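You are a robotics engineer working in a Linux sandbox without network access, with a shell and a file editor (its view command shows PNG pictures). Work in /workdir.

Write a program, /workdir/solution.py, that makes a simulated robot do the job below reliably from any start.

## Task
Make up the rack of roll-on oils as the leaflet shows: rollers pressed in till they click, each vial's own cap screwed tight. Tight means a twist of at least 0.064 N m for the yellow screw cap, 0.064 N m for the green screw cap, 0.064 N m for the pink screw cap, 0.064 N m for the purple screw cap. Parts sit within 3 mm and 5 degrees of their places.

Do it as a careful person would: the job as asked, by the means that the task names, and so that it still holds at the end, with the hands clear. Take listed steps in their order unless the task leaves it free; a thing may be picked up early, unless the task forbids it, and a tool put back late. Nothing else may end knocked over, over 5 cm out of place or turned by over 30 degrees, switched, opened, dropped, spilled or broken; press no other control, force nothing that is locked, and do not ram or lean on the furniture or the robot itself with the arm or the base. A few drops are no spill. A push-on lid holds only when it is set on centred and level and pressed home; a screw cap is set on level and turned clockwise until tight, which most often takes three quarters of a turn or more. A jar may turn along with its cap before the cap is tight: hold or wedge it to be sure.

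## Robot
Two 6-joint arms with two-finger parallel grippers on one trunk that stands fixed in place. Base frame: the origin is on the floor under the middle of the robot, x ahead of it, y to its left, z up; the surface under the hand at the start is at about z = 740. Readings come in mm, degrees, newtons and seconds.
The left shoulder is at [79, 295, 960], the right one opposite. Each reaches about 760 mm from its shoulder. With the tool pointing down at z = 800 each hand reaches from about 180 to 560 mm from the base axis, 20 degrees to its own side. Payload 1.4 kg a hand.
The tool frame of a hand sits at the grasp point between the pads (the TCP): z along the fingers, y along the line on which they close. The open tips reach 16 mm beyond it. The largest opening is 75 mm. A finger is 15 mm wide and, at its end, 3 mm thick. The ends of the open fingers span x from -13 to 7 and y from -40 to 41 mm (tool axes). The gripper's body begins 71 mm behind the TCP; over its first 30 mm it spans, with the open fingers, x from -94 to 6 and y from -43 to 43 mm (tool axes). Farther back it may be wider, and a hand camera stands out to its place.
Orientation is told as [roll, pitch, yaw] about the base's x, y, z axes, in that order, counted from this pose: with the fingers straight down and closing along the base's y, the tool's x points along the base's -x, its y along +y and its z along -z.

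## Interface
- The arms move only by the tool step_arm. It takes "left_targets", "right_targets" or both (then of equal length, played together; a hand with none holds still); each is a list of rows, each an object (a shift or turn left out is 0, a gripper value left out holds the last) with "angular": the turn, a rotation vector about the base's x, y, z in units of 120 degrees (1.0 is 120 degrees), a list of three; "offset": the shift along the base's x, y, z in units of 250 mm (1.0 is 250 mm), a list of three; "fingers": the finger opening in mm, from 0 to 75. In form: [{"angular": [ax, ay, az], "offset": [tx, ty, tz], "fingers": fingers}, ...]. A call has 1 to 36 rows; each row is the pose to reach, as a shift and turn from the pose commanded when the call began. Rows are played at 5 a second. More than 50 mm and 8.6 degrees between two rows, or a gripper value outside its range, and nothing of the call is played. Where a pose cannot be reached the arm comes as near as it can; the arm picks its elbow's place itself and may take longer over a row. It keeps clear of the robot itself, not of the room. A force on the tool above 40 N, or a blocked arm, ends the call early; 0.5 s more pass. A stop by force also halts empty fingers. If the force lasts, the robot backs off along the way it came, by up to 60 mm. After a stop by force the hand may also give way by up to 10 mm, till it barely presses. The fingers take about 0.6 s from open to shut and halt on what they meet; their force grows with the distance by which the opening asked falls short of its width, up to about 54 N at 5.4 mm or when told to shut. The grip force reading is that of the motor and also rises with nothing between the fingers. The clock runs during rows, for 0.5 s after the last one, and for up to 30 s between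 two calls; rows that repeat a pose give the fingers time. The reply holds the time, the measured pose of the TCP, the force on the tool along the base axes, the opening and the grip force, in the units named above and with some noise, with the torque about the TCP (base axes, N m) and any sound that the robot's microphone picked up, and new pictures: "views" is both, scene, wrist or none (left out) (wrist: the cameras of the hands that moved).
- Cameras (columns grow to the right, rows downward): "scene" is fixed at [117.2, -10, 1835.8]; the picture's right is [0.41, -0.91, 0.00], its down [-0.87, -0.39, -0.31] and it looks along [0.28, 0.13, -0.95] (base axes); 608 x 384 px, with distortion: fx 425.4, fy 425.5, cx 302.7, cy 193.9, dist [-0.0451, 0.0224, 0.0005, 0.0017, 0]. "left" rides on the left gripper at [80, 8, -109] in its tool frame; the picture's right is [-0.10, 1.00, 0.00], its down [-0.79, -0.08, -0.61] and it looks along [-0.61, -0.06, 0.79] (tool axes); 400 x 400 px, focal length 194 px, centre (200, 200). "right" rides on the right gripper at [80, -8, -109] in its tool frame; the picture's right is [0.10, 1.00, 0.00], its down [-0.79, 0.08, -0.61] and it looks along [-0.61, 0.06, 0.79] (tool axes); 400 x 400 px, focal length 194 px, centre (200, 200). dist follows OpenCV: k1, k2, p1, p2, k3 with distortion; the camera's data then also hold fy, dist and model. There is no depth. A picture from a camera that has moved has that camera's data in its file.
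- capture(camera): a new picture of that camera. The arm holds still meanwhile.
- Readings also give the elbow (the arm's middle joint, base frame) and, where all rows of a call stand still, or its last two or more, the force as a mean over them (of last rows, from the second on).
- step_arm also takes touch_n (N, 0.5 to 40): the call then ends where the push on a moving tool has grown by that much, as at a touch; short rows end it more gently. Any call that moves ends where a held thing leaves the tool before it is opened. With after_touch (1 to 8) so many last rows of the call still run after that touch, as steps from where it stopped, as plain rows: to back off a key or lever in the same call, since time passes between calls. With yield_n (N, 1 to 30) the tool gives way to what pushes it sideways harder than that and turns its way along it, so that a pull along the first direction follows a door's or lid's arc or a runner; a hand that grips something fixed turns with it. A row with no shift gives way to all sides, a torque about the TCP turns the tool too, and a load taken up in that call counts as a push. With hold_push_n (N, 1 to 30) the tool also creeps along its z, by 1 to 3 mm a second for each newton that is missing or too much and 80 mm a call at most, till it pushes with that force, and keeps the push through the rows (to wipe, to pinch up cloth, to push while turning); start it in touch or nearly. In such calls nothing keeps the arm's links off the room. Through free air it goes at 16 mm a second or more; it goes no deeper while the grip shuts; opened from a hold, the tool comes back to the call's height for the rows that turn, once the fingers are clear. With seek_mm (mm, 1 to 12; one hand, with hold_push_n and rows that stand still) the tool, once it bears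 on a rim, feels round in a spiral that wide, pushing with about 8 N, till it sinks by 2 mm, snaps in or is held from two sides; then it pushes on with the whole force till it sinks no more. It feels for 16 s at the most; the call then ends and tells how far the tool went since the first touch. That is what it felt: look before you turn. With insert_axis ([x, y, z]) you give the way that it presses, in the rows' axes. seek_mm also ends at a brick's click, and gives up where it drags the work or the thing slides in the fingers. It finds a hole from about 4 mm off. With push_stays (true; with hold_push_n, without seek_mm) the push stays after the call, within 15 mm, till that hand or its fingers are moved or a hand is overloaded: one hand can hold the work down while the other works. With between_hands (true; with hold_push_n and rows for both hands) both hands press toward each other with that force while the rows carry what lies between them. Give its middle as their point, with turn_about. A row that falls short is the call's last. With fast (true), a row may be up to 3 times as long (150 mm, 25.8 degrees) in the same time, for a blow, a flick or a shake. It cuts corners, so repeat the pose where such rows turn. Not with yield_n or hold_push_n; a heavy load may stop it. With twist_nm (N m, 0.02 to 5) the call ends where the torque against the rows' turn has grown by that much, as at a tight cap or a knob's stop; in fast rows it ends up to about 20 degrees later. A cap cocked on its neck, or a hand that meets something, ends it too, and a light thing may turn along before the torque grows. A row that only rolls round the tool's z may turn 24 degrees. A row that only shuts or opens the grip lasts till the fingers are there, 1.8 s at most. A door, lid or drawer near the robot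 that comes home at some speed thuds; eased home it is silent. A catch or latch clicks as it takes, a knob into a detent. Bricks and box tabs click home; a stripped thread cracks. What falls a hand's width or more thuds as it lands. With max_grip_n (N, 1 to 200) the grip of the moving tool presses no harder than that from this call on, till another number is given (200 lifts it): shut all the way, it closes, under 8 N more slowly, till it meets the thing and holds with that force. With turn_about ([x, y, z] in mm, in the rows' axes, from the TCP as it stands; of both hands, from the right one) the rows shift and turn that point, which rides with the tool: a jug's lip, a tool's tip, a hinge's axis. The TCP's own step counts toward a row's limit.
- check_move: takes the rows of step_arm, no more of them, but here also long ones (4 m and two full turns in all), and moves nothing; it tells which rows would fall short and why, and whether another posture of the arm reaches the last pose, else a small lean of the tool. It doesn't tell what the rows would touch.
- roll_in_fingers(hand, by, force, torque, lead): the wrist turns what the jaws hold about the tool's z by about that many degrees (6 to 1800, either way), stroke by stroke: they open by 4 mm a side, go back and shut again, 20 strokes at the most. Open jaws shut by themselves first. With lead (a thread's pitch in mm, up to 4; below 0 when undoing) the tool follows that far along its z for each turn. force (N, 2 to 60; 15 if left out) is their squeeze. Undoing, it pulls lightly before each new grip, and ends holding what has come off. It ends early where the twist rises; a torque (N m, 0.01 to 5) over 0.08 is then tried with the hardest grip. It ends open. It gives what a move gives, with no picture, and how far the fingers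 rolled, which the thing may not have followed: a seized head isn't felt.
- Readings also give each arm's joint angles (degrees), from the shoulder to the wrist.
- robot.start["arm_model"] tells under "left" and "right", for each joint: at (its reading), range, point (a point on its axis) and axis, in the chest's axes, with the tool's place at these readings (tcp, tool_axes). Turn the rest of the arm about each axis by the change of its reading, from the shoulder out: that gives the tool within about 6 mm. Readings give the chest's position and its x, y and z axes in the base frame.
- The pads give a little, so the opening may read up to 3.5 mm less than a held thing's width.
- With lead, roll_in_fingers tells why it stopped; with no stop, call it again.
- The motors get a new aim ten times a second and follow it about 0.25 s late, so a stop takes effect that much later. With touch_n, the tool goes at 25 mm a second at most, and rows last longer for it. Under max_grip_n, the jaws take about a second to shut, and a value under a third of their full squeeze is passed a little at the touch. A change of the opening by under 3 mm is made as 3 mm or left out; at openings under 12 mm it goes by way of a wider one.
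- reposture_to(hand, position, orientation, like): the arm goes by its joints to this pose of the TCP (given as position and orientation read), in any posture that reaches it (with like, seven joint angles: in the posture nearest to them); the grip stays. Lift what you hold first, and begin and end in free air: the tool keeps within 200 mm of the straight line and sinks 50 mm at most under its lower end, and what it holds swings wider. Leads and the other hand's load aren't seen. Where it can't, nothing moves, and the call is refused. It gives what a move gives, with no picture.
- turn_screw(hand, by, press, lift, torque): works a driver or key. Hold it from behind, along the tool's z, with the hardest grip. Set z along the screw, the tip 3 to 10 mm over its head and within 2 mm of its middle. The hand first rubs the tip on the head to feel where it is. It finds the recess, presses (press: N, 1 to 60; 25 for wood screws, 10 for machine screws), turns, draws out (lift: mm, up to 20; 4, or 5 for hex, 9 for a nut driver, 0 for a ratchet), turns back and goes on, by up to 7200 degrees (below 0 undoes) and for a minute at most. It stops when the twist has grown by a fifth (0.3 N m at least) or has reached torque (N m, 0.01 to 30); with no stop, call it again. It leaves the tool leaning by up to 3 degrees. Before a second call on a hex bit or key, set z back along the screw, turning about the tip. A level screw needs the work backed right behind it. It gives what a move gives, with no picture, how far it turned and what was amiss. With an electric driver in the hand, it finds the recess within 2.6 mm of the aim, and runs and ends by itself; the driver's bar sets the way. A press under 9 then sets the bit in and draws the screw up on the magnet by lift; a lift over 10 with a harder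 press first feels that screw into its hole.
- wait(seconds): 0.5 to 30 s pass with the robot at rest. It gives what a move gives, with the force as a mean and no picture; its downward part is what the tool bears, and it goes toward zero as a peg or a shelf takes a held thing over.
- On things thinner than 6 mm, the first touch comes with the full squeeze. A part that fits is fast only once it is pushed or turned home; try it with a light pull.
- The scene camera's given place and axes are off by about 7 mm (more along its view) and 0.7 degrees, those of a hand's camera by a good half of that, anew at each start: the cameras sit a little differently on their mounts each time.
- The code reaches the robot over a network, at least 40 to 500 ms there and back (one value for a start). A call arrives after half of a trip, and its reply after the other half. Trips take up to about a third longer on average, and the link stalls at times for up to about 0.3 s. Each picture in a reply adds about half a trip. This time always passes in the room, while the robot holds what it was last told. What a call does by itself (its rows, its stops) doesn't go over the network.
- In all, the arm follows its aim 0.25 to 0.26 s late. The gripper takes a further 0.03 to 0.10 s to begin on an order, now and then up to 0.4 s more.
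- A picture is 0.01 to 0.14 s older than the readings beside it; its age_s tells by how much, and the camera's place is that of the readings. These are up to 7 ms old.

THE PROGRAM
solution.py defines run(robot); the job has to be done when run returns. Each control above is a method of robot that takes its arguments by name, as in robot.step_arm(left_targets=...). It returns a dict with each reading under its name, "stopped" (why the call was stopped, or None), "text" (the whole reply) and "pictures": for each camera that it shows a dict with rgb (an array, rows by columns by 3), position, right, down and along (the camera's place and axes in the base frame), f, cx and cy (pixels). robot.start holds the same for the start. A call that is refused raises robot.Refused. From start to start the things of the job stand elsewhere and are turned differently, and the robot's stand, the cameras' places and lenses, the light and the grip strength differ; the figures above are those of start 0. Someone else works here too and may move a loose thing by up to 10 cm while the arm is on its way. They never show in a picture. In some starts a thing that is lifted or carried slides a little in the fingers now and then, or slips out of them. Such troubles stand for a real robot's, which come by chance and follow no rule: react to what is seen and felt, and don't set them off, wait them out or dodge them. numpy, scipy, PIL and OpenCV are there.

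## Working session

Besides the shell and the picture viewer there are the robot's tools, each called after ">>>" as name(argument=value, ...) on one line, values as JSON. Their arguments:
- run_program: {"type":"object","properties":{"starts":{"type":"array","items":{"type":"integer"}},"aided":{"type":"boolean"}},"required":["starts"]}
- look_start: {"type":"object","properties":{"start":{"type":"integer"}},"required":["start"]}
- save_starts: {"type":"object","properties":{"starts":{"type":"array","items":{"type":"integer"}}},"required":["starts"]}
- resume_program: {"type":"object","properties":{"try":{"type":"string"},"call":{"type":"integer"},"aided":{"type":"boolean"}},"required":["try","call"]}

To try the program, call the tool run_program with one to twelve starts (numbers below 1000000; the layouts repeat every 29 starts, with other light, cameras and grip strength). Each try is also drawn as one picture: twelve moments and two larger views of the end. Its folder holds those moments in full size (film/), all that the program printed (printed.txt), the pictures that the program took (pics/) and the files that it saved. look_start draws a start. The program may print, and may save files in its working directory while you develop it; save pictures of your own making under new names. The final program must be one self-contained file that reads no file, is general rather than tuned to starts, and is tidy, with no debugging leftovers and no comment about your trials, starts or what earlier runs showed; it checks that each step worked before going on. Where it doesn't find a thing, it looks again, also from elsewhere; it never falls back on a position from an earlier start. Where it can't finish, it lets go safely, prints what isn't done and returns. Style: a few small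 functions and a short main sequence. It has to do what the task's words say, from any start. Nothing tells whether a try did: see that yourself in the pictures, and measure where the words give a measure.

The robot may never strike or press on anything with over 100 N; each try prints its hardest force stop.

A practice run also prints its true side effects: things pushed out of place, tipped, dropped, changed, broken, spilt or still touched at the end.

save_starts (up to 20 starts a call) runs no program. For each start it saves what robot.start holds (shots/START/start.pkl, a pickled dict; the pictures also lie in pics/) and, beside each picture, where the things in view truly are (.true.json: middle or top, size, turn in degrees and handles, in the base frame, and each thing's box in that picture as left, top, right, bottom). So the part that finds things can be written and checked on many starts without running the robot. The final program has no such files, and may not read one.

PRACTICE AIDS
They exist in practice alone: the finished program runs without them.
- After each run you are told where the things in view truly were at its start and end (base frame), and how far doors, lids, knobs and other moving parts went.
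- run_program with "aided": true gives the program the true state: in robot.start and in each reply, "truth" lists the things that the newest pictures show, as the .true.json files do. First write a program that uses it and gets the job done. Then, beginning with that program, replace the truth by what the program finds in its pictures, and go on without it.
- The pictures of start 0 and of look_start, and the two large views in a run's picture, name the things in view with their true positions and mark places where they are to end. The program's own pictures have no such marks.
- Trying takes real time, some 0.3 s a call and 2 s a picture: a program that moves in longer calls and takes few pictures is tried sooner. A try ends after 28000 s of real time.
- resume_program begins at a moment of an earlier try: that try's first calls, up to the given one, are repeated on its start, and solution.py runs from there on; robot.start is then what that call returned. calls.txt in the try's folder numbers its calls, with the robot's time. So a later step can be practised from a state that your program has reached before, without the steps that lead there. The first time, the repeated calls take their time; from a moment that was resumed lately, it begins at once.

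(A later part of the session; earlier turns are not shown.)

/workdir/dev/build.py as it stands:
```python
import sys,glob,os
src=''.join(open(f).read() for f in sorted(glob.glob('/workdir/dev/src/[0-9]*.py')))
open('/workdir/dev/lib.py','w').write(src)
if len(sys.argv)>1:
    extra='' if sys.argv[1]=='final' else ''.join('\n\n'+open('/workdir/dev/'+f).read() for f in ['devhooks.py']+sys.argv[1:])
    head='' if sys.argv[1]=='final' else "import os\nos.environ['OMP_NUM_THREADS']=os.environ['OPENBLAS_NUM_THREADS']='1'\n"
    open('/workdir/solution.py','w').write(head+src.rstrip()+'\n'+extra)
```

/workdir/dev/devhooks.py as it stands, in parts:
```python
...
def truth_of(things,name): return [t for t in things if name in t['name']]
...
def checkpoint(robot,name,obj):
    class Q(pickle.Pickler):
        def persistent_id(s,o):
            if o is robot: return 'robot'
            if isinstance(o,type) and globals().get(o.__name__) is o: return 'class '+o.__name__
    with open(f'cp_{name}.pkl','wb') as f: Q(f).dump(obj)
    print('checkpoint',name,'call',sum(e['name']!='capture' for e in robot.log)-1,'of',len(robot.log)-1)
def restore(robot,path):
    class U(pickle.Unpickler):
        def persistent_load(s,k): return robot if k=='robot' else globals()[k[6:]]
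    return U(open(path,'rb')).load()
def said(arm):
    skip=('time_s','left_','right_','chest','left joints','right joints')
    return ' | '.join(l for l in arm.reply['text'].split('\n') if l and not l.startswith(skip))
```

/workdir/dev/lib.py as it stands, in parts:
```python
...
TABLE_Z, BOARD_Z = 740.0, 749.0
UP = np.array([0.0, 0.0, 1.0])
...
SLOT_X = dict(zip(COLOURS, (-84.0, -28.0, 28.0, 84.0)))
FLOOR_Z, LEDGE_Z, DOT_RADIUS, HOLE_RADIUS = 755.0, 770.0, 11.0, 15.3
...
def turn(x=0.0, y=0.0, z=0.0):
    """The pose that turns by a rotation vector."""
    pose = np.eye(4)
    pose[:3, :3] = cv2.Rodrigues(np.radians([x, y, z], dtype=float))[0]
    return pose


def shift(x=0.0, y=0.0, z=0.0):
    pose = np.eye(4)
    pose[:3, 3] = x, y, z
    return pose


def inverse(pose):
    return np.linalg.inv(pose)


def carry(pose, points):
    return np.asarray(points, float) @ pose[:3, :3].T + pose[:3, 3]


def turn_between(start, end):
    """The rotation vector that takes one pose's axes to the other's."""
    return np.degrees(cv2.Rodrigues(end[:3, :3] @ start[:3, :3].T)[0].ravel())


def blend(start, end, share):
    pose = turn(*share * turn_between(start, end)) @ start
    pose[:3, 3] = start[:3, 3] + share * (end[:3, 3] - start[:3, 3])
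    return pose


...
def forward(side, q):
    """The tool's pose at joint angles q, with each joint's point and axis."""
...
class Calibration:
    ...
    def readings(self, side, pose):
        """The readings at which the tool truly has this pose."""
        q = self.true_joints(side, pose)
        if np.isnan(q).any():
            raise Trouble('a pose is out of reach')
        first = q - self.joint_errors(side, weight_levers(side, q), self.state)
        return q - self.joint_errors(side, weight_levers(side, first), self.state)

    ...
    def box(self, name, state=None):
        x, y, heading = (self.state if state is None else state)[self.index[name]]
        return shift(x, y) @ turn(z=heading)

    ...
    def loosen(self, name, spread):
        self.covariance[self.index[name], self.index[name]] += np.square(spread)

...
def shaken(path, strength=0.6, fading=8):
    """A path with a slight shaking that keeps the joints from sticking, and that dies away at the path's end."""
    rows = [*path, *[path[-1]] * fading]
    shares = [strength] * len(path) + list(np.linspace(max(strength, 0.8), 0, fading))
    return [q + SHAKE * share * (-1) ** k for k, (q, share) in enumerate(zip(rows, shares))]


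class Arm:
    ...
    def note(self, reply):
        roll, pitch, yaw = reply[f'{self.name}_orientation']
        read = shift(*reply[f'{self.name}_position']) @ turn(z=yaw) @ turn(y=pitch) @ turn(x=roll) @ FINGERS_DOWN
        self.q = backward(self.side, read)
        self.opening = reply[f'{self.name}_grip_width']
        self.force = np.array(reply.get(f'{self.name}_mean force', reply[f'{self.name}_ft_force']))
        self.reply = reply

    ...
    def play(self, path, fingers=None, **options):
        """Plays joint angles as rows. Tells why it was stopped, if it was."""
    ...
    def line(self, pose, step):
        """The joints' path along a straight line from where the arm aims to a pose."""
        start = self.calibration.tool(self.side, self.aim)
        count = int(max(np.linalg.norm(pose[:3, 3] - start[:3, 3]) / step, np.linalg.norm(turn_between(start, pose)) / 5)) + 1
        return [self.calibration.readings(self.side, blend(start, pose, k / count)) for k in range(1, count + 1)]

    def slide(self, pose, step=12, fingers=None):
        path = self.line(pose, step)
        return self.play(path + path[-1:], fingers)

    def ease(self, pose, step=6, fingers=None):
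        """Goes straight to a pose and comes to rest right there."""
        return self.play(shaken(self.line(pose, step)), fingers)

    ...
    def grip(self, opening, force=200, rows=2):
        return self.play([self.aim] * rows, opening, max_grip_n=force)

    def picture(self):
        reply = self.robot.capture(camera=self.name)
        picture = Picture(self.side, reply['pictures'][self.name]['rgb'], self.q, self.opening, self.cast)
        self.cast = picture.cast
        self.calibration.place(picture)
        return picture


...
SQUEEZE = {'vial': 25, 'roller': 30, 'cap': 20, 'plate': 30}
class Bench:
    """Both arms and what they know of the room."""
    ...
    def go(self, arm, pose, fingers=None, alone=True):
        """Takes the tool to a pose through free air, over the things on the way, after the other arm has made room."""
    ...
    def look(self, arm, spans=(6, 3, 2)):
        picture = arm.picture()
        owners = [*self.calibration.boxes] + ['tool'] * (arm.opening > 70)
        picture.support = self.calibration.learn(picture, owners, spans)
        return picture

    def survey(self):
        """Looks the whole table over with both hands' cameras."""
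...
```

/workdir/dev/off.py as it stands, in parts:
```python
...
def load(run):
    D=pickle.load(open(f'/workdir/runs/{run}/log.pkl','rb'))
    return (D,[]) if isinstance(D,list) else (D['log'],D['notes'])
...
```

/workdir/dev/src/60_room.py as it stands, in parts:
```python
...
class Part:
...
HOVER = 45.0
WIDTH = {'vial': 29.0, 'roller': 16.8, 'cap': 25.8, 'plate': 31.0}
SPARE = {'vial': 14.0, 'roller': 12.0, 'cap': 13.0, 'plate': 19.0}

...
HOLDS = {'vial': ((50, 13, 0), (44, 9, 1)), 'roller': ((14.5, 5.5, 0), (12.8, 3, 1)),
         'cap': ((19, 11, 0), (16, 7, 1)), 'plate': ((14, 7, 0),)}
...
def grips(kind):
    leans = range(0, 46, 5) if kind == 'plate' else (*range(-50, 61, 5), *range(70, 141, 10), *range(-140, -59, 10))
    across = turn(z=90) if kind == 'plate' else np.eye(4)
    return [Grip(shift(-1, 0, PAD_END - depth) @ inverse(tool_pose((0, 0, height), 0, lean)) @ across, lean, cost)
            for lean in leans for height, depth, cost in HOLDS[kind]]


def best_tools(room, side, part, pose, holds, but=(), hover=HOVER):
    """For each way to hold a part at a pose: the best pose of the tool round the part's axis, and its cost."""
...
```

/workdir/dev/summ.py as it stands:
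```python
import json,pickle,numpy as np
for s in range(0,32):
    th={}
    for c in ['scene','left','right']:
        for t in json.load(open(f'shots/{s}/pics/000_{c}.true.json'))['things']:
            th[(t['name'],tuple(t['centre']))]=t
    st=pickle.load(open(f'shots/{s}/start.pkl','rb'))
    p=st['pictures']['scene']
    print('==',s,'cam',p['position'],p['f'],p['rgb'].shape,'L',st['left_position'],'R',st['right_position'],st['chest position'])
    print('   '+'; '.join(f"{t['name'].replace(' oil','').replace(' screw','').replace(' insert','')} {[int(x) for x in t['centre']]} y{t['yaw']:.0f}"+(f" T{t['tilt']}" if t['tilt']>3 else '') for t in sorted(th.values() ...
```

```bash
cd /workdir; ls start0/pics; python3 dev/summ.py | head -70; python3 -c "
import json
d=json.load(open('shots/28/pics/000_scene.true.json')) if __import__('os').path.exists('shots/28/pics/000_scene.true.json') else None
print(d)
" | cut -c1-1500; ls shots/28
```

```text
000_left.json
000_left.png
000_right.json
000_right.png
000_scene.json
000_scene.png
== 0 cam [ 117.2  -10.  1835.8] 425.4 (384, 608, 3) L [318.0, 227.9, 971.4] R [294.2, -408.2, 994.3] [0.0, -0.0, 959.9]
   bamboo base [445, 180, 763] y-90; roller block [560, -48, 755] y-90; oil board [505, 180, 744] y-90; yellow cap [652, -51, 753] y-89 T90; green cap [349, 7, 753] y92 T89; pink cap [506, -123, 763] y4; purple cap [319, -41, 754] y16; roller [614, 27, 760] y141; roller [621, 168, 760] y-127; roller [614, -113, 760] y-22; roller [656, -164, 748] y71 T90; hole plate [545, 190, 756] y-90; yellow vial [449, 343, 786] y5; green vial [436, 510, 786] y180; pink vial [560, 422, 786] y-50; purple vial [345, 548, 754] y-92 T91
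== 1 cam [ 244.   563.7 1650.1] 490.4 (384, 608, 3) L [258.7, 470.1, 968.3] R [316.2, -107.2, 968.5] [-0.0, 0.1, 959.9]
   bamboo base [445, 30, 763] y-90; roller block [560, -198, 755] y-90; oil board [505, 30, 744] y-90; yellow cap [657, -264, 753] y-80 T89; green cap [348, -157, 753] y101 T89; pink cap [353, 164, 753] y-96 T89; purple cap [373, -331, 753] y143 T90; roller [566, 177, 760] y138; roller [646, 35, 751] y-116; roller [509, -146, 760] y33; roller [503, -282, 760] y-168; hole plate [569, 37, 756] y91; yellow vial [409, 338, 786] y146; green vial [429, 266, 786] y86; pink vial [498, 257, 786] y-155; purple vial [457, 184, 786] y-178
== 2 cam [ 255.   101.6 1805.5] 421.6 (384, 608, 3) L [309.0, 130.3, 969.1] R [267.2, -455.7, 967.2] [-0.0, -0.1, 960.0]
   bamboo base [445, 80, 763] y-90; roller block [560, -148, 755] y-90; oil board [505, 80, 744] y-90; yellow cap [460, -177, 763] y11; green cap [659, -231, 753] y-86 T90; pink cap [506, -231, 763] y-34; purple cap [302, -128, 754] y56; roller [612, 43, 760] y67; roller [648, -70, 751] y-179; roller [479, -119, 760] y-173; roller [640, -146, 748] y75 T90; hole plate [545, 90, 756] y-90; yellow vial [457, 285, 786] y-123; green vial [397, 307, 786] y-122; pink vial [619, 328, 786] y-16; purple vial [390, 359, 786] y102
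== 3 cam [ 245.  -499.1 1668.5] 414.0 (384, 608, 3) L [289.8, 270.0, 970.0] R [295.5, -410.7, 966.0] [0.0, -0.1, 960.0]
   bamboo base [441, 169, 763] y100; oil board [505, 180, 744] y-90; yellow cap [652, -159, 753] y76 T89; green cap [490, 5, 763] y-90; pink cap [413, 0, 763] y-135; purple cap [380, -205, 754] y33; roller [668, -8, 748] y37 T90; roller [602, 203, 760] y161; roller [488, -128, 760] y-176; roller [634, -97, 751] y94; hole plate [545, 190, 756] y-90; yellow vial [342, 391, 754] y-89 T91; green vial [456, 518, 786] y36; pink vial [604, 452, 786] y-60; purple vial [339, 287, 754] y95 T91
== 4 cam [  46.9 -387.8 1670.1] 490.4 (384, 608, 3) L [301.8, 256.1, 993.1] R [290.9, -412.6, 967.7] [0.1, -0.2, 960.1]
   bamboo base [452, 197, 763] y103; oil board [505, 180, 744] y-90; yellow cap [521, -192, 753] y-166 T89; green cap [465, -111, 763] y10; pink cap [505, -64, 763] y-47; purple cap [333, -23, 754] y-145; roller [514, 10, 758] y-137 T135; roller [606, -18, 760] y81; roller [651, -47, 748] y-113 T90; roller [461, -43, 760] y-81; hole plate [584, 273, 756] y-86; yellow vial [339, 457, 754] y90 T90; green vial [436, 378, 786] y12; pink vial [532, 548, 777] y-10; purple vial [419, 515, 786] y175
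== 5 cam [ 178.6  691.  1234.7] 490.4 (384, 608, 3) L [265.2, 52.6, 969.4] R [237.8, -490.4, 968.1] [0.0, 0.1, 959.9]
   bamboo base [445, -20, 763] y-90; oil board [505, -20, 744] y-90; yellow cap [465, -288, 763] y43; green cap [386, -196, 763] y113; pink cap [442, -195, 763] y38; purple cap [444, -342, 763] y60; roller [644, -145, 751] y65; roller [610, -114, 760] y89; roller [591, -313, 760] y56; roller [516, -199, 760] y78; hole plate [545, -10, 756] y-90; yellow vial [479, 193, 786] y-89; green vial [400, 194, 786] y-77; pink vial [554, 255, 786] y4; purple vial [340, -32, 754] y-90 T91
== 6 cam [ -12.3 -633.5 1404.2] 490.4 (384, 608, 3) L [311.8, 122.7, 969.3] R [332.7, -212.2, 969.3] [-0.1, -0.0, 959.9]
   bamboo base [395, 86, 763] y104; roller block [560, -248, 755] y-90; oil board [505, -20, 744] y-90; yellow cap [502, -329, 763] y45; green cap [552, -389, 753] y0 T89; pink cap [651, -292, 753] y-92 T89; purple cap [288, -303, 754] y95; roller [599, -128, 760] y159; roller [602, 81, 760] y-103; roller [475, -262, 760] y89; roller [400, -201, 760] y156; hole plate [545, -10, 756] y-90; yellow vial [510, 157, 786] y-78; green vial [476, 245, 786] y12; pink vial [562, 219, 786] y92; purple vial [427, 362, 754] y2 T90
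== 7 cam [ 331.9  870.8 1168.6] 485.2 (384, 608, 3) L [297.3, 151.8, 1017.7] R [272.4, -449.6, 1021.4] [0.1, 0.2, 960.2]
   bamboo base [499, 82, 763] y-91; oil board [559, 81, 744] y-91; yellow cap [530, -148, 763] y-26; green cap [668, -207, 763] y111; pink cap [539, -239, 763] y-57; purple cap [452, -208, 763] y58; roller [664, 11, 760] y155; roller [692, 125, 748] y-48 T90; roller [545, -92, 760] y-108; roller [487, -69, 760] y-127; hole plate [599, 90, 756] y-91; yellow vial [452, 378, 786] y143; green vial [451, 311, 786] y105; pink vial [678, 384, 786] y-91; purple vial [446, 255, 786] y-144
== 8 cam [ 152.4 -420.2 1542.8] 454.2 (384, 608, 3) L [343.7, 193.5, 968.8] R [302.4, -134.6, 968.4] [-0.0, 0.1, 960.1]
   bamboo base [458, 70, 763] y-92; roller block [565, -161, 755] y-92; oil board [518, 68, 744] y-92; yellow cap [496, -253, 763] y-98; green cap [500, -139, 763] y26; pink cap [498, -82, 763] y-120; purple cap [319, -165, 754] y178; roller [529, -88, 757] y88 T90; roller [610, 42, 760] y-89; roller [397, -89, 760] y81; roller [470, -203, 760] y53; hole plate [558, 77, 756] y-92; yellow vial [352, 270, 754] y88 T91; green vial [478, 398, 786] y-16; pink vial [623, 337, 786] y-150; purple vial [450, 322, 786] y147
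== 9 cam [ 264.9  735.3 1453. ] 445.2 (384, 608, 3) L [283.0, 177.3, 1028.1] R [273.8, -447.3, 1013.7] [-0.1, -0.1, 959.9]
   bamboo base [445, 80, 763] y-90; oil board [505, 80, 744] y-90; yellow cap [653, -215, 753] y93 T89; green cap [447, -104, 763] y-141; pink cap [514, -236, 763] y-25; purple cap [301, -138, 754] y-86; roller [614, 44, 760] y69; roller [637, 175, 751] y126; roller [511, -106, 760] y-93; roller [521, -176, 757] y86 T90; hole plate [545, 90, 756] y-90; yellow vial [525, 260, 786] y-90; green vial [450, 298, 786] y-166; pink vial [520, 363, 786] y-145; purple vial [412, 418, 786] y-14
== 10 cam [ 169.5 -423.1 1678.5] 482.3 (384, 608, 3) L [312.0, 239.5, 1012.0] R [291.1, -413.2, 965.4] [0.1, -0.2, 960.0]
   bamboo base [445, 180, 763] y-90; oil board [505, 180, 744] y-90; yellow cap [623, -75, 763] y-16; green cap [409, -6, 763] y-35; pink cap [466, -194, 753] y-10 T89; purple cap [350, -64, 754] y-90; roller [634, -11, 751] y-97; roller [650, 48, 751] y174; roller [552, -157, 760] y111; roller [521, -17, 760] y2; hole plate [586, 289, 756] y65; yellow vial [449, 490, 786] y76; green vial [446, 341, 786] y16; pink vial [596, 449, 786] y-167; purple vial [388, 384, 786] y110
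== 11 cam [2.6100e+02 1.0000e+00 1.8471e+03] 451.8 (384, 608, 3) L [340.1, 194.8, 968.6] R [287.5, -426.1, 987.9] [-0.1, 0.0, 960.0]
   bamboo base [445, 130, 763] y-90; roller block [560, -98, 755] y-90; oil board [505, 130, 744] y-90; yellow cap [479, -88, 763] y-7; green cap [490, -45, 763] y-90; pink cap [613, -119, 763] y-19; purple cap [408, -86, 763] y176; roller [609, 55, 760] y31; roller [534, -88, 760] y119; roller [555, -201, 760] y88; roller [507, -224, 748] y24 T90; hole plate [545, 140, 756] y-90; yellow vial [334, 246, 754] y-93 T91; green vial [446, 462, 786] y-114; pink vial [677, 344, 754] y-87 T91; purple vial [387, 297, 786] y71
== 12 cam [ 287.8 -535.7 1656.6] 490.4 (384, 608, 3) L [335.7, 211.1, 967.9] R [274.6, -443.5, 966.7] [-0.1, 0.0, 959.9]
   bamboo base [445, 80, 763] y-90; oil board [505, 80, 744] y-90; yellow cap [654, -217, 753] y92 T90; green cap [659, -148, 753] y-98 T89; pink cap [494, -70, 763] y-66; purple cap [403, -258, 763] y49; roller [615, 77, 760] y108; roller [546, -48, 760] y-95; roller [487, -236, 760] y96; roller [505, -159, 760] y-78; hole plate [545, 90, 756] y-90; yellow vial [462, 395, 786] y69; green vial [423, 335, 786] y-33; pink vial [616, 318, 786] y42; purple vial [340, 274, 754] y-91 T91
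== 13 cam [ 323.4  842.8 1228.2] 490.4 (384, 608, 3) L [340.3, 200.1, 968.7] R [287.1, -429.4, 966.9] [-0.0, 0.1, 960.0]
   bamboo base [445, 80, 763] y-90; roller block [560, -148, 755] y-90; oil board [505, 80, 744] y-90; yellow cap [511, -100, 763] y176; green cap [387, -46, 763] y-11; pink cap [461, -248, 763] y-8; purple cap [432, -148, 763] y44; roller [674, 56, 748] y159 T90; roller [600, 96, 760] y55; roller [622, -193, 760] y127; roller [453, -76, 760] y131; hole plate [545, 90, 756] y-90; yellow vial [462, 261, 786] y69; green vial [448, 396, 786] y45; pink vial [578, 352, 786] y-142; purple vial [347, 128, 754] y96 T90
== 14 cam [ 214.8   10.8 1811.5] 446.6 (384, 608, 3) L [298.6, 149.5, 968.9] R [273.6, -443.1, 992.0] [-0.0, -0.1, 959.9]
   bamboo base [445, 80, 763] y-90; roller block [560, -148, 755] y-90; oil board [505, 80, 744] y-90; yellow cap [496, -294, 753] y-174 T89; green cap [486, -219, 763] y93; pink cap [467, -171, 763] y166; purple cap [251, -117, 754] y85; roller [643, 208, 751] y145; roller [619, -3, 760] y76; roller [597, -248, 760] y11; roller [542, -244, 760] y39; hole plate [545, 90, 756] y-90; yellow vial [453, 236, 786] y-55; green vial [465, 365, 786] y48; pink vial [607, 394, 786] y158; purple vial [403, 387, 786] y-26
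== 15 cam [ 152.5  697.9 1358.4] 484.7 (384, 608, 3) L [297.0, 150.0, 969.0] R [267.3, -458.7, 967.5] [-0.0, 0.2, 959.8]
   bamboo base [445, 80, 763] y-90; roller block [560, -148, 755] y-90; oil board [505, 80, 744] y-90; yellow cap [656, -209, 753] y95 T90; green cap [474, -219, 763] y-73; pink cap [476, -99, 763] y-167; purple cap [408, -286, 753] y2 T90; roller [647, 73, 751] y-115; roller [636, 34, 751] y-137; roller [526, -50, 760] y-18; roller [599, -259, 760] y-63; hole plate [545, 90, 756] y-90; yellow vial [487, 247, 786] y-141; green vial [410, 336, 786] y-22; pink vial [546, 342, 786] y39; purple vial [338, 184, 754] y-85 T91
== 16 cam [ 259.6  598.7 1567.2] 482.8 (384, 608, 3) L [275.9, 440.1, 966.5] R [328.1, -219.6, 969.2] [-0.1, 0.3, 959.8]
   bamboo base [445, 30, 763] y-90; roller block [560, -198, 755] y-90; oil board [505, 30, 744] y-90; yellow cap [622, -212, 763] y-80; green cap [354, -127, 753] y-95 T90; pink cap [390, -90, 763] y-88; purple cap [458, -293, 763] y172; roller [601, -164, 757] y-93 T90; roller [595, -23, 760] y28; roller [514, -162, 760] y-133; roller [517, -263, 760] y-105; hole plate [609, 123, 756] y99; yellow vial [452, 343, 786] y-22; green vial [524, 200, 786] y98; pink vial [549, 322, 786] y13; purple vial [526, 108, 786] y-115
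== 17 cam [ 276.   -34.  1860.9] 475.6 (384, 608, 3) L [334.9, 212.0, 969.7] R [277.6, -441.3, 998.6] [-0.0, -0.1, 960.0]
   bamboo base [479, 62, 763] y-82; oil board [555, 80, 744] y-90; yellow cap [553, -241, 763] y-97; green cap [524, -129, 763] y75; pink cap [475, -100, 763] y-90; purple cap [320, -171, 754] y94; roller [697, 121, 749] y97 T135; roller [582, -52, 760] y156; roller [516, -194, 760] y-123; roller [580, -115, 760] y140; hole plate [595, 90, 756] y-90; yellow vial [437, 234, 786] y29; green vial [387, 333, 754] y-86 T91; pink vial [576, 379, 786] y-42; purple vial [526, 459, 754] y173 T91
== 18 cam [ 276.3 -513.3 1666.4] 490.4 (384, 608, 3) L [289.4, 167.4, 996.1] R [284.9, -429.2, 965.8] [-0.1, 0.1, 960.1]
   bamboo base [445, 130, 763] y-90; oil board [505, 130, 744] y-90; yellow cap [654, -205, 753] y-99 T89; green cap [496, -77, 763] y80; pink cap [451, -22, 763] y-8; purple cap [412, -157, 763] y-156; roller [593, 19, 760] y145; roller [597, -81, 760] y22; roller [324, -11, 748] y-49 T90; roller [528, -13, 760] y3; hole plate [545, 140, 756] y-90; yellow vial [398, 405, 786] y-116; green vial [473, 289, 786] y-127; pink vial [595, 376, 786] y-172; purple vial [455, 463, 786] y80
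== 19 cam [ 171.3 -218.6 1804.7] 434.9 (384, 608, 3) L [341.7, 197.3, 969.0] R [281.4, -433.0, 966.9] [-0.1, -0.0, 960.1]
   bamboo base [434, 128, 763] y-82; roller block [560, -148, 755] y-90; oil board [505, 80, 744] y-90; yellow cap [501, -252, 763] y77; green cap [490, -95, 763] y-90; pink cap [640, -275, 753] y48 T90; purple cap [353, -301, 754] y163; roller [541, -46, 760] y118; roller [618, -97, 760] y33; roller [613, -180, 760] y-7; roller [507, -134, 760] y6; hole plate [589, 114, 756] y79; yellow vial [325, 329, 754] y90 T90; green vial [446, 416, 786] y-177; pink vial [510, 415, 786] y158; purple vial [467, 312, 786] y70
== 20 cam [ 257.4 -619.9 1610.8] 490.4 (384, 608, 3) L [302.0, 139.5, 1020.1] R [258.0, -466.0, 966.4] [0.0, -0.1, 960.0]
   bamboo base [444, 87, 763] y-91; oil board [504, 86, 744] y-91; yellow cap [645, -262, 753] y60 T89; green cap [510, -224, 763] y-85; pink cap [357, -32, 753] y98 T89; purple cap [430, -300, 754] y-53; roller [632, -17, 752] y-100 T4; roller [556, -74, 765] y53; roller [339, -58, 748] y58 T90; roller [594, -219, 757] y86 T90; hole plate [584, 156, 756] y93; yellow vial [438, 366, 786] y22; green vial [340, 261, 754] y-93 T91; pink vial [560, 410, 786] y63; purple vial [341, 403, 754] y95 T91
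== 21 cam [ 233.9  108.6 1798. ] 490.4 (384, 608, 3) L [309.5, 128.2, 968.7] R [248.4, -481.2, 1022.4] [-0.0, 0.0, 960.1]
   bamboo base [445, 30, 763] y-90; oil board [505, 30, 744] y-90; yellow cap [466, -247, 763] y11; green cap [517, -285, 763] y-176; pink cap [354, -125, 753] y-92 T89; purple cap [395, -295, 763] y-172; roller [611, -19, 760] y157; roller [621, -108, 760] y20; roller [506, -121, 760] y156; roller [478, -302, 760] y52; hole plate [545, 40, 756] y-90; yellow vial [472, 332, 786] y-72; green vial [409, 294, 786] y153; pink vial [586, 283, 786] y6; purple vial [394, 217, 786] y-39
== 22 cam [ 118.5  850.2 1261.8] 490.4 (384, 608, 3) L [313.1, 242.5, 968.5] R [287.1, -418.7, 965.9] [0.2, -0.0, 959.8]
   bamboo base [445, 180, 763] y-90; roller block [560, -48, 755] y-90; oil board [505, 180, 744] y-90; yellow cap [498, -59, 763] y-6; green cap [503, -154, 763] y-9; pink cap [388, -5, 763] y-5; purple cap [327, -54, 754] y-176; roller [611, 187, 760] y1; roller [648, 107, 751] y-1; roller [597, -52, 760] y51; roller [591, -126, 760] y-92; hole plate [545, 190, 756] y-90; yellow vial [477, 361, 786] y75; green vial [413, 333, 786] y-21; pink vial [613, 453, 786] y-141; purple vial [394, 401, 786] y-53
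== 23 cam [  94.8 -749.3 1056.6] 490.4 (384, 608, 3) L [371.9, 199.4, 969.6] R [299.0, -149.5, 968.8] [-0.1, 0.0, 960.0]
   bamboo base [445, 80, 763] y-90; roller block [560, -148, 755] y-90; oil board [505, 80, 744] y-90; yellow cap [401, -80, 763] y97; green cap [651, -205, 753] y-94 T89; pink cap [486, -249, 763] y14; purple cap [359, -170, 753] y-90 T89; roller [604, -128, 760] y12; roller [594, 9, 760] y-32; roller [542, -305, 748] y20 T90; roller [503, -84, 760] y79; hole plate [545, 90, 756] y-90; yellow vial [398, 278, 786] y-78; green vial [336, 346, 754] y96 T90; pink vial [509, 396, 786] y153; purple vial [453, 267, 786] y75
== 24 cam [ 114.4 -434.9 1725.8] 490.4 (384, 608, 3) L [279.5, 433.8, 967.5] R [239.6, -489.3, 1009.3] [-0.1, -0.2, 959.9]
   bamboo base [495, 30, 763] y-90; yellow cap [560, -189, 763] y120; green cap [661, -241, 763] y-144; pink cap [564, -253, 763] y108; purple cap [395, -226, 754] y-2; roller [647, -144, 760] y100; roller [645, -186, 760] y60; roller [525, -273, 760] y103; roller [556, -343, 748] y-108 T90; hole plate [631, 18, 756] y-104; yellow vial [502, 343, 786] y-55; green vial [522, 194, 786] y123; pink vial [716, 268, 772] y-50 T55; purple vial [438, 265, 786] y-62
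== 25 cam [ 320.7  585.  1480.1] 399.3 (384, 608, 3) L [302.3, 142.7, 989.3] R [316.1, -107.2, 968.8] [0.1, 0.0, 960.1]
   bamboo base [495, 30, 763] y-90; roller block [610, -198, 755] y-90; oil board [555, 30, 744] y-90; yellow cap [565, -265, 763] y85; green cap [527, -175, 763] y59; pink cap [475, -150, 763] y-90; purple cap [487, -267, 763] y113; roller [643, 93, 760] y68; roller [669, -92, 760] y-4; roller [548, -11, 760] y68; roller [657, -193, 760] y-176; hole plate [595, 40, 756] y-90; yellow vial [439, 332, 786] y-32; green vial [495, 258, 786] y-88; pink vial [575, 222, 786] y119; purple vial [451, 201, 786] y9
== 26 cam [ 293.2  639.7 1632.3] 490.4 (384, 608, 3) L [252.9, 473.2, 999.7] R [270.2, -451.3, 1023.2] [0.2, 0.1, 960.1]
   bamboo base [445, 80, 763] y-90; yellow cap [494, -136, 763] y92; green cap [522, 73, 763] y-116; pink cap [425, -100, 763] y-90; purple cap [425, -214, 763] y41; roller [535, -45, 760] y82; roller [598, -40, 760] y-78; roller [519, 143, 760] y-76; roller [487, -219, 760] y-17; hole plate [592, 125, 756] y82; yellow vial [454, 383, 786] y-129; green vial [514, 185, 786] y-111; pink vial [612, 363, 786] y28; purple vial [504, 235, 786] y8
== 27 cam [ 251.5  173.  1843.2] 427.3 (384, 608, 3) L [271.3, 455.6, 968.4] R [253.8, -474.2, 967.6] [-0.0, 0.1, 959.9]
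   bamboo base [495, 30, 763] y-90; yellow cap [538, -167, 763] y99; green cap [475, -132, 763] y64; pink cap [661, -308, 763] y-89; purple cap [444, -263, 763] y60; roller [698, -39, 751] y179; roller [655, 51, 760] y-175; roller [424, -120, 748] y-179 T90; roller [507, -350, 748] y-70 T90; hole plate [595, 40, 756] y-90; yellow vial [515, 280, 786] y75; green vial [465, 265, 786] y125; pink vial [597, 351, 786] y-167; purple vial [460, 188, 786] y46
== 28 cam [ 363.3 -718.9 1362.2] 453.7 (384, 608, 3) L [313.5, 117.4, 968.4] R [286.2, -170.5, 1018.2] [-0.1, 0.2, 960.0]
   bamboo base [445, 30, 763] y-90; roller block [560, -198, 755] y-90; oil board [505, 30, 744] y-90; yellow cap [606, -308, 763] y-82; green cap [499, -285, 763] y17; pink cap [451, -155, 763] y-93; purple cap [307, -231, 754] y-36; roller [618, -87, 760] y93; roller [646, -4, 751] y-80; roller [388, -128, 760] y17; roller [622, -235, 760] y-133; hole plate [545, 40, 756] y-90; yellow vial [525, 210, 786] y-90; green vial [411, 339, 786] y-59; pink vial [600, 328, 786] y-46; purple vial [420, 206, 786] y-40
== 29 cam [ -64.7 1127.9 1550.7] 490.4 (384, 608, 3) L [302.5, 248.9, 971.0] R [293.7, -407.8, 989.2] [0.0, 0.0, 959.9]
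   bamboo base [445, 180, 763] y-90; roller block [560, -48, 755] y-90; oil board [505, 180, 744] y-90; yellow cap [652, -51, 753] y-89 T90; green cap [349, 7, 753] y92 T89; pink cap [506, -123, 763] y4; purple cap [319, -41, 754] y16; roller [614, 27, 760] y141; roller [621, 168, 760] y-127; roller [656, -164, 748] y71 T90; hole plate [545, 190, 756] y-90; yellow vial [449, 343, 786] y5; green vial [436, 510, 786] y180; pink vial [560, 422, 786] y-50; purple vial [345, 548, 754] y-92 T91
== 30 cam [ 288.5  297.6 1708.4] 452.0 (384, 608, 3) L [306.7, 127.6, 969.0] R [256.5, -90.3, 997.9] [-0.0, -0.3, 959.9]
   bamboo base [445, 30, 763] y-90; roller block [560, -198, 755] y-90; oil board [505, 30, 744] y-90; yellow cap [657, -264, 753] y-80 T89; green cap [348, -157, 753] y101 T89; pink cap [353, 164, 753] y-96 T89; purple cap [373, -331, 753] y143 T90; roller [566, 177, 760] y138; roller [646, 35, 751] y-116; roller [509, -146, 760] y33; roller [503, -282, 760] y-168; hole plate [569, 37, 756] y91; yellow vial [409, 338, 786] y146; green vial [429, 266, 786] y86; pink vial [498, 257, 786] y-155; purple vial [457, 184, 786] y-178
== 31 cam [ 187.8  290.7 1729.5] 418.5 (384, 608, 3) L [307.8, 130.8, 969.7] R [301.9, -142.9, 993.7] [0.1, -0.1, 959.9]
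   bamboo base [445, 80, 763] y-90; roller block [560, -148, 755] y-90; oil board [505, 80, 744] y-90; yellow cap [460, -177, 763] y11; green cap [659, -231, 753] y-86 T90; pink cap [506, -231, 763] y-34; purple cap [302, -128, 754] y56; roller [612, 43, 760] y67; roller [648, -70, 751] y-179; roller [479, -119, 760] y-173; roller [640, -146, 748] y75 T90; hole plate [545, 90, 756] y-90; yellow vial [457, 285, 786] y-123; green vial [397, 307, 786] y-122; pink vial [619, 328, 786] y-16; purple vial [390, 359, 786] y102
{'time_s': 0.0, 'things': [{'name': 'bamboo base', 'centre': [445.0, 30.0, 763.0], 'size': [238.0, 56.0, 28.0], 'yaw': -90.0, 'tilt': 0, 'foot_top_z': [749.0, 777.0], 'box': [270, 171, 310, 254]}, {'name': 'hole plate', 'centre': [545.0, 40.0, 756.0], 'size': [226.0, 46.0, 14.0], 'yaw': -90.0, 'tilt': 0, 'foot_top_z': [749.0, 763.0], 'box': [314, 172, 357, 243]}, {'name': 'yellow oil vial', 'centre': [525.0, 210.0, 786.0], 'size': [29.0, 29.0, 74.0], 'yaw': -90.0, 'tilt': 0, 'foot_top_z': [749.0, 823.0], 'box': [306, 137, 319, 167]}, {'name': 'green oil vial', 'centre': [411.0, 339.0, 786.0], 'size': [29.0, 29.0, 74.0], 'yaw': -59.0, 'tilt': 0, 'foot_top_z': [749.0, 823.0], 'box': [255, 116, 268, 145]}, {'name': 'pink oil vial', 'centre': [600.0, 328.0, 786.0], 'size': [29.0, 29.0, 74.0], 'yaw': -46.0, 'tilt': 0, 'foot_top_z': [749.0, 823.0], 'box': [328, 115, 339, 142]}, {'name': 'purple oil vial', 'centre': [420.0, 206.0, 786.0], 'size': [29.0, 29.0, 74.0], 'yaw': -40.0, 'tilt': 0, 'foot_top_z': [749.0, 823.0], 'box': [263, 141, 276, 171]}, {'name': 'roller insert', 'centre': [618.0, -87.0, 760.0], 'size': [17.0, 17.0, 22.0], 'yaw': 93.0, 'tilt': 0, 'foot_top_z': [749.0, 771.0], 'box': [379, 234, 389, 246]}, {'name': 'yellow screw cap', 'centre': [606.0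, -308.0, 763.0], 'size': [26.0, 26.0, 29.0], 'yaw': -82.0, 'tilt': 0, 'foot_top_z': [749.0, 778.0], 'box': [406, 320, 426, 346]}, {'name': 'roller insert', 'centre': [646.0, -4.0, 751.0], 'size': [17.0, 17.0, 22.0], 'yaw': -
pics
start.pkl
```

View /workdir/start0/pics/000_scene.png

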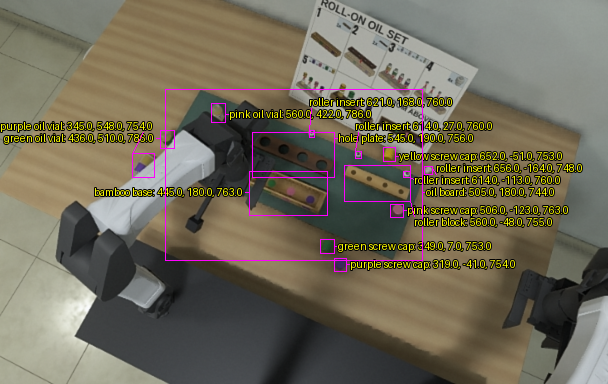

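```bash
cd /workdir/dev; sed -i "s/'plate': 31.0}/'plate': 25.5}/; s/'plate': 19.0}/'plate': 24.5}/" src/60_room.py
cat > mech.py <<'E'
def true_frame(b,T):
    tb=truth_of(T,'board')[0];B=b.calibration.box('board');return B@inverse(shift(*tb['centre'][:2])@turn(z=tb['yaw']+(180 if B[1,0]>0 else 0)))
def load_truth(b,T):
    W=b.W=true_frame(b,T)
    for t in T:
        for kind,key in (('vial','vial'),('cap','cap'),('roller','roller insert')):
            if key in t['name']: b.room.parts.append(Part(kind,t['name'].split()[0] if kind!='roller' else 'white',W@shift(*t['centre'][:2],t['foot_top_z'][0])))
def show(b,tag,arm,ref=None):
    t=arm.tool;lag=forward(arm.side,arm.aim)[0][:3,3]-forward(arm.side,arm.q)[0][:3,3]
    print(tag,'err' if ref is not None else 'at',(t[:3,3]-(ref[:3,3] if ref is not None else 0)).round(1),turn_between(ref,t).round(1) if ref is not None else '','F',arm.force.round(0),'o',arm.opening,said(arm))
def snap(b,arm,tag,learn=True):
    p=b.look(arm) if learn else arm.picture();b.robot.note(tag,side=arm.side,camera=p.camera,tool=p.tool,W=b.W,boxes={k:b.calibration.box(k) for k in b.calibration.boxes},hold=b.hold,held=b.held and (b.held.kind,b.held.colour));return p
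def tr(b,*names,near=None):
    print('   TRUE',[(t['name'],t['centre'],t['yaw'],t['tilt'],*[v for k,v in t.items() if k not in('name','centre','yaw','tilt','size','foot_top_z','box')]) for n in names for t in truth_of(b.robot.truth,n) if near is None or np.hypot(*(np.array(t['centre'])-near)[:2])<25])
def true_middle(b,part,guess):
    T=[carry(b.W,t['centre']) for t in truth_of(b.robot.truth,{'roller':'roller insert','plate':'plate'}.get(part.kind,part.kind))]
    return min(T,key=lambda c:np.linalg.norm(c-guess))
def true_hold(b,arm):
    part=b.held;part.pose=arm.tool@b.hold;d=true_middle(b,part,part.middle)-part.middle;print('   inhand corr',d.round(1))
    if np.linalg.norm(d)<15: b.hold=inverse(arm.tool)@shift(*d)@part.pose
def plan(b,part,target,but=(),sides=(1,-1),ideal=0,weight=1/20):
    G=grips(part.kind);best=None
    for s in sides:
        t0,c0=best_tools(b.room,s,part,part.pose,[g.hold for g in G]);t1,c1=best_tools(b.room,s,part,target,[g.hold for g in G],but)
        c=c0+c1+np.array([g.cost+((g.lean-ideal)*weight)**2 for g in G]);k=c.argmin()
        if best is None or c[k]<best[0]: best=c[k],b.arms[s],G[k]
    print('plan',part.name,round(best[0],1),best[1].name,best[2].lean);return best[1:]
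def tool_for(b,arm,part,pose,hold,but=()):
    t,c=best_tools(b.room,arm.side,part,pose,[hold],but);return t[0]
def pick(b,arm,part,g,refresh=None):
    tool=tool_for(b,arm,part,part.pose,g.hold);b.go(arm,shift(z=HOVER)@tool,75)
    if refresh: refresh(0)
    snap(b,arm,'prepick')
    if refresh: refresh(1)
    tool=tool_for(b,arm,part,part.pose,g.hold)
    arm.ease(tool,fingers=WIDTH[part.kind]+SPARE[part.kind]);show(b,' down',arm,tool)
    arm.grip(0,SQUEEZE[part.kind],6);show(b,' grip',arm,tool)
    hold=inverse(arm.tool)@part.pose;c=carry(hold,UP*HOLDS[part.kind][0][0]);hold=shift(y=-c[1])@hold
    b.held,b.hold=part,hold;arm.slide(shift(z=HOVER)@arm.tool,12);snap(b,arm,'held')
def release(b,arm,by=None):
    part=b.held;part.pose=arm.tool@b.hold;arm.grip(arm.opening+(by or SPARE[part.kind]),rows=3);b.held=None;arm.play(shaken(arm.line(shift(z=HOVER)@arm.tool,6),fading=1))
def slot(b,colour,z): return b.calibration.box('base')@shift(SLOT_X[colour],0,z)
def find(b,kind,colour): return [p for p in b.room.parts if p.kind==kind and p.colour==colour]
def through(arm,tools,step=1.5,deg=1.5):
    path=[]
    for a,c in zip(tools,tools[1:]):
        n=int(max(np.linalg.norm(c[:3,3]-a[:3,3])/step,np.linalg.norm(turn_between(a,c))/deg))+1
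        path+=[arm.calibration.readings(arm.side,blend(a,c,k/n)) for k in range(1,n+1)]
    return path
def about(point,rot): return shift(*point)@rot@shift(*-np.array(point,float))
E
cat > exp5.py <<'E'
@spied
def run(robot):
    b=Bench(robot);c=b.calibration;b.survey();load_truth(b,list({t['name']+str(t['centre']):t for t in robot.start['truth']}.values()))
    checkpoint(robot,'survey',b)
    plate=Part('plate','plate',c.box('plate')@shift(z=BOARD_Z))
    arm,g=plan(b,plate,c.box('base')@shift(z=LEDGE_Z),('base',),ideal=20)
    def refresh(k):
        if k==0:c.loosen('plate',(3,3,1))
        plate.pose=c.box('plate')@shift(z=BOARD_Z)
    tool=tool_for(b,arm,plate,plate.pose,g.hold);b.go(arm,shift(z=130,x=-40)@tool,75);c.loosen('plate',(3,3,1));snap(b,arm,'plate')
    pick(b,arm,plate,g,refresh);c.boxes.discard('plate');true_hold(b,arm);tr(b,'plate')
    tool=tool_for(b,arm,plate,c.box('base')@shift(z=LEDGE_Z),b.hold,('base',));b.go(arm,shift(z=60)@tool);c.loosen('base',(1,1,.3));snap(b,arm,'over')
    checkpoint(robot,'plate_hover',b)
    for err in ((2,2,0),(-2,-2,0),(2,-2,.7),(0,0,0)):
        tool=tool_for(b,arm,plate,c.box('base')@shift(z=LEDGE_Z),b.hold,('base',));arm.ease(shift(z=30)@tool);c.loosen('base',(3,3,1));snap(b,arm,'over');true_hold(b,arm)
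        P=tool_for(b,arm,plate,c.box('base')@shift(z=LEDGE_Z),b.hold,('base',))@b.hold;P0=P;P=P@shift(*err[:2])@turn(z=err[2])
        corner=(113,23,0);tilt=about(corner,turn(x=-8)@turn(y=1.3))
        poses=[P@shift(-3,-3,14)@tilt,P@shift(-3,-3,2)@tilt,P@shift(2.5,2.5,2)@tilt,P@shift(2.5,2.5,-1),P@shift(1.5,1.5,-3)]
        T=[p@inverse(b.hold) for p in poses]
        arm.ease(T[0]);arm.play(shaken(through(arm,T[:3]),fading=1));show(b,' corner',arm,T[2])
        arm.play(shaken(through(arm,T[2:])));show(b,f'err {err}',arm,P0@inverse(b.hold));snap(b,arm,'in',False);tr(b,'plate','base')
        if err!=(0,0,0): arm.ease(shift(z=20)@arm.tool,3)
    release(b,arm);c.loosen('base',(3,3,1));snap(b,arm,'after');tr(b,'plate','base');b.room.plate_seated=True;c.dots_show=False;checkpoint(robot,'plate_done',b)
E
python3 build.py mech.py exp5.py
```

```text
(no output)
```

>>> run_program(starts=[28], aided=true)

```text
start 28: the program ran to its end; ended at 165 s after 72 calls; force stops 0; side effects: none; picture: runs/013_start28/film.png
truly, at the start (base frame, mm): bamboo base middle [445.0, 30.0, 763.0], turned -90.0 degrees; hole plate middle [545.0, 40.0, 756.0], turned -90.0 degrees; yellow oil vial middle [525.0, 210.0, 786.0], turned -90.0 degrees; green oil vial middle [411.0, 339.0, 786.0], turned -59.0 degrees; pink oil vial middle [600.0, 328.0, 786.0], turned -46.0 degrees; purple oil vial middle [420.0, 206.0, 786.0], turned -40.0 degrees; roller insert middle [618.0, -87.0, 760.0], turned 93.0 degrees; yellow screw cap middle [606.0, -308.0, 763.0], turned -82.0 degrees; roller insert middle [646.0, -4.0, 751.0], turned -80.0 degrees; green screw cap middle [499.0, -285.0, 763.0], turned 17.0 degrees; roller insert middle [388.0, -128.0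, 760.0], turned 17.0 degrees; pink screw cap middle [451.0, -155.0, 763.0], turned -93.0 degrees; roller insert middle [622.0, -235.0, 760.0], turned -133.0 degrees; purple screw cap middle [307.0, -231.0, 754.0], turned -36.0 degrees; oil board middle [505.0, 30.0, 744.0], turned -90.0 degrees; roller block middle [560.0, -198.0, 755.0], turned -90.0 degrees
truly, at the end (base frame, mm): bamboo base middle [440.0, 35.0, 763.0], turned -91.0 degrees; hole plate middle [440.0, 35.0, 778.0], turned -91.0 degrees; yellow oil vial middle [525.0, 210.0, 786.0], turned -90.0 degrees; green oil vial middle [411.0, 339.0, 786.0], turned -60.0 degrees; pink oil vial middle [600.0, 328.0, 786.0], turned -46.0 degrees; purple oil vial middle [420.0, 206.0, 786.0], turned -40.0 degrees; roller insert middle [618.0, -87.0, 760.0], turned 93.0 degrees; yellow screw cap middle [606.0, -308.0, 763.0], turned -82.0 degrees; roller insert middle [646.0, -4.0, 751.0], turned -80.0 degrees; green screw cap middle [499.0, -285.0, 763.0], turned 17.0 degrees; roller insert middle [388.0, -128.0, 760.0], turned 17.0 degrees; pink screw cap middle [451.0, -155.0, 763.0], turned -93.0 degrees; roller insert middle [622.0, -235.0, 760.0], turned -133.0 degrees; purple screw cap middle [307.0, -231.0, 754.0], turned -36.0 degrees; oil board middle [505.0, 30.0, 744.0], turned -90.0 degrees; roller block middle [560.0, -198.0, 755.0], turned -90.0 degrees
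checkpoint survey call 17 of 31
plan plate 0.3 left 20
 down err [ 0.2 -0.1  2. ] [-0.  -0.1 -0.1] F [-2.  0. -0.] o 49.9 
 grip err [-0.6 -0.1 -1.2] [-0.   0.1 -0. ] F [ 0. -0. -0.] o 24.7 
   inhand corr [-1.4  0.7 -0.3]
   TRUE [('hole plate', [540.0, 43.0, 791.0], -90.0, 1)]
checkpoint plate_hover call 24 of 42
   inhand corr [0.3 0.  1.3]
 corner err [-0.4  1.6  2.2] [ 0.2 -0.6 -0.4] F [ 1. -2.  0.] o 24.7 
err (2, 2, 0) err [-1.9  1.3  5.3] [-0.2 -0.6 -0.2] F [ 1. -1.  3.] o 24.7 
   TRUE [('hole plate', [443.0, 30.0, 783.0], -90.0, 3), ('bamboo base', [445.0, 30.0, 763.0], -90.0, 0)]
   inhand corr [-0.8 -0.5 -0.4]
 corner err [-0.8  1.4 -0.7] [-0.   0.4 -0.1] F [ 2. -1. -1.] o 24.7 
err (-2, -2, 0) err [-1.2 -0.   1.5] [ 0.3  0.2 -0.1] F [-2.  2.  1.] o 24.7 
   TRUE [('hole plate', [444.0, 30.0, 779.0], -90.0, 3), ('bamboo base', [443.0, 31.0, 763.0], -90.0, 0)]
   inhand corr [ 0.1 -0.   1. ]
 corner err [ 0.6 -1.4  0.2] [-0.7 -0.3 -0.4] F [-1.  1. -1.] o 24.7 
err (2, -2, 0.7) err [0.  2.6 2.3] [ 0.1 -0.3  0.4] F [-1.  0.  2.] o 24.7 
   TRUE [('hole plate', [443.0, 33.0, 779.0], -90.0, 3), ('bamboo base', [442.0, 33.0, 763.0], -90.0, 0)]
   inhand corr [ 0.5 -0.6 -0.4]
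 corner err [ 0.  -0.2  0.7] [-0.7 -0.2 -0.3] F [ 2. -2. -2.] o 24.7 
err (0, 0, 0) err [-2.7  1.7  1.3] [ 0.  -0.2 -0.3] F [-1.  1.  2.] o 24.7 
   TRUE [('hole plate', [441.0, 35.0, 779.0], -91.0, 3), ('bamboo base', [440.0, 35.0, 763.0], -91.0, 0)]
   TRUE [('hole plate', [440.0, 35.0, 778.0], -91.0, 0), ('bamboo base', [440.0, 35.0, 763.0], -91.0, 0)]
checkpoint plate_done call 45 of 72
calls 72 cpu 9
```

```bash
cd /workdir/dev; tail -4 ../runs/013_start28/calls.txt | cut -c1-150
cat > exp6.py <<'E'
@spied
def run(robot):
    b=restore(robot,'/workdir/runs/013_start28/cp_plate_done.pkl');c=b.calibration
    vial=find(b,'vial','yellow')[0]
    arm,g=plan(b,vial,slot(b,'yellow',FLOOR_Z),('base',),ideal=20)
    pick(b,arm,vial,g);true_hold(b,arm)
    tool=tool_for(b,arm,vial,slot(b,'yellow',FLOOR_Z),b.hold,('base',));b.go(arm,shift(z=60)@tool);c.loosen('base',(2,2,.5));snap(b,arm,'over');true_hold(b,arm)
    checkpoint(robot,'vial_hover',b)
    for tilt,err in ((0,(0,0)),(0,(1.5,0)),(0,(0,-2.5)),(12,(2,0)),(12,(-2,0)),(12,(0,2)),(12,(0,-2)),(0,(0,0))):
        tool=tool_for(b,arm,vial,slot(b,'yellow',FLOOR_Z),b.hold,('base',));arm.ease(shift(z=40)@tool);c.loosen('base',(2,2,.5));snap(b,arm,'over');true_hold(b,arm);tr(b,'yellow oil','base')
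        P0=tool_for(b,arm,vial,slot(b,'yellow',FLOOR_Z),b.hold,('base',))@b.hold;P=shift(*err)@P0
        f=P[:3,3];t=about(f,turn(y=tilt));m=3*(tilt>0)
        poses=[shift(-m,0,37)@t@P,shift(-m,0,27)@t@P,shift(m/2,0,26)@t@P,shift(m/3,0,20)@P]
        T=[p@inverse(b.hold) for p in poses]
        arm.ease(T[0]);arm.play(shaken(through(arm,T)));show(b,f'tilt {tilt} err {err}',arm,shift(z=20)@P0@inverse(b.hold));snap(b,arm,'in',False);tr(b,'yellow oil','base')
    tool=P0@inverse(b.hold);arm.ease(tool,3);show(b,'floor',arm,tool)
    release(b,arm);c.loosen('base',(3,3,1));snap(b,arm,'after');tr(b,'yellow oil','base');checkpoint(robot,'vial_done',b)
E
python3 build.py mech.py exp6.py
```

```text
69 159.4 s capture
70 161.2 s step_arm
71 164.1 s step_arm
72 164.4 s capture
```

```bash
cd /workdir/dev; python3 - <<'E'
s=open('devhooks.py').read()
s=s.replace("print('checkpoint',name,'call',sum(e['name']!='capture' for e in robot.log)-1,'of',len(robot.log)-1)","print('checkpoint',name,'call',len(robot.log)-1)")
open('devhooks.py','w').write(s)
E
python3 build.py mech.py exp6.py
```

```text
(no output)
```

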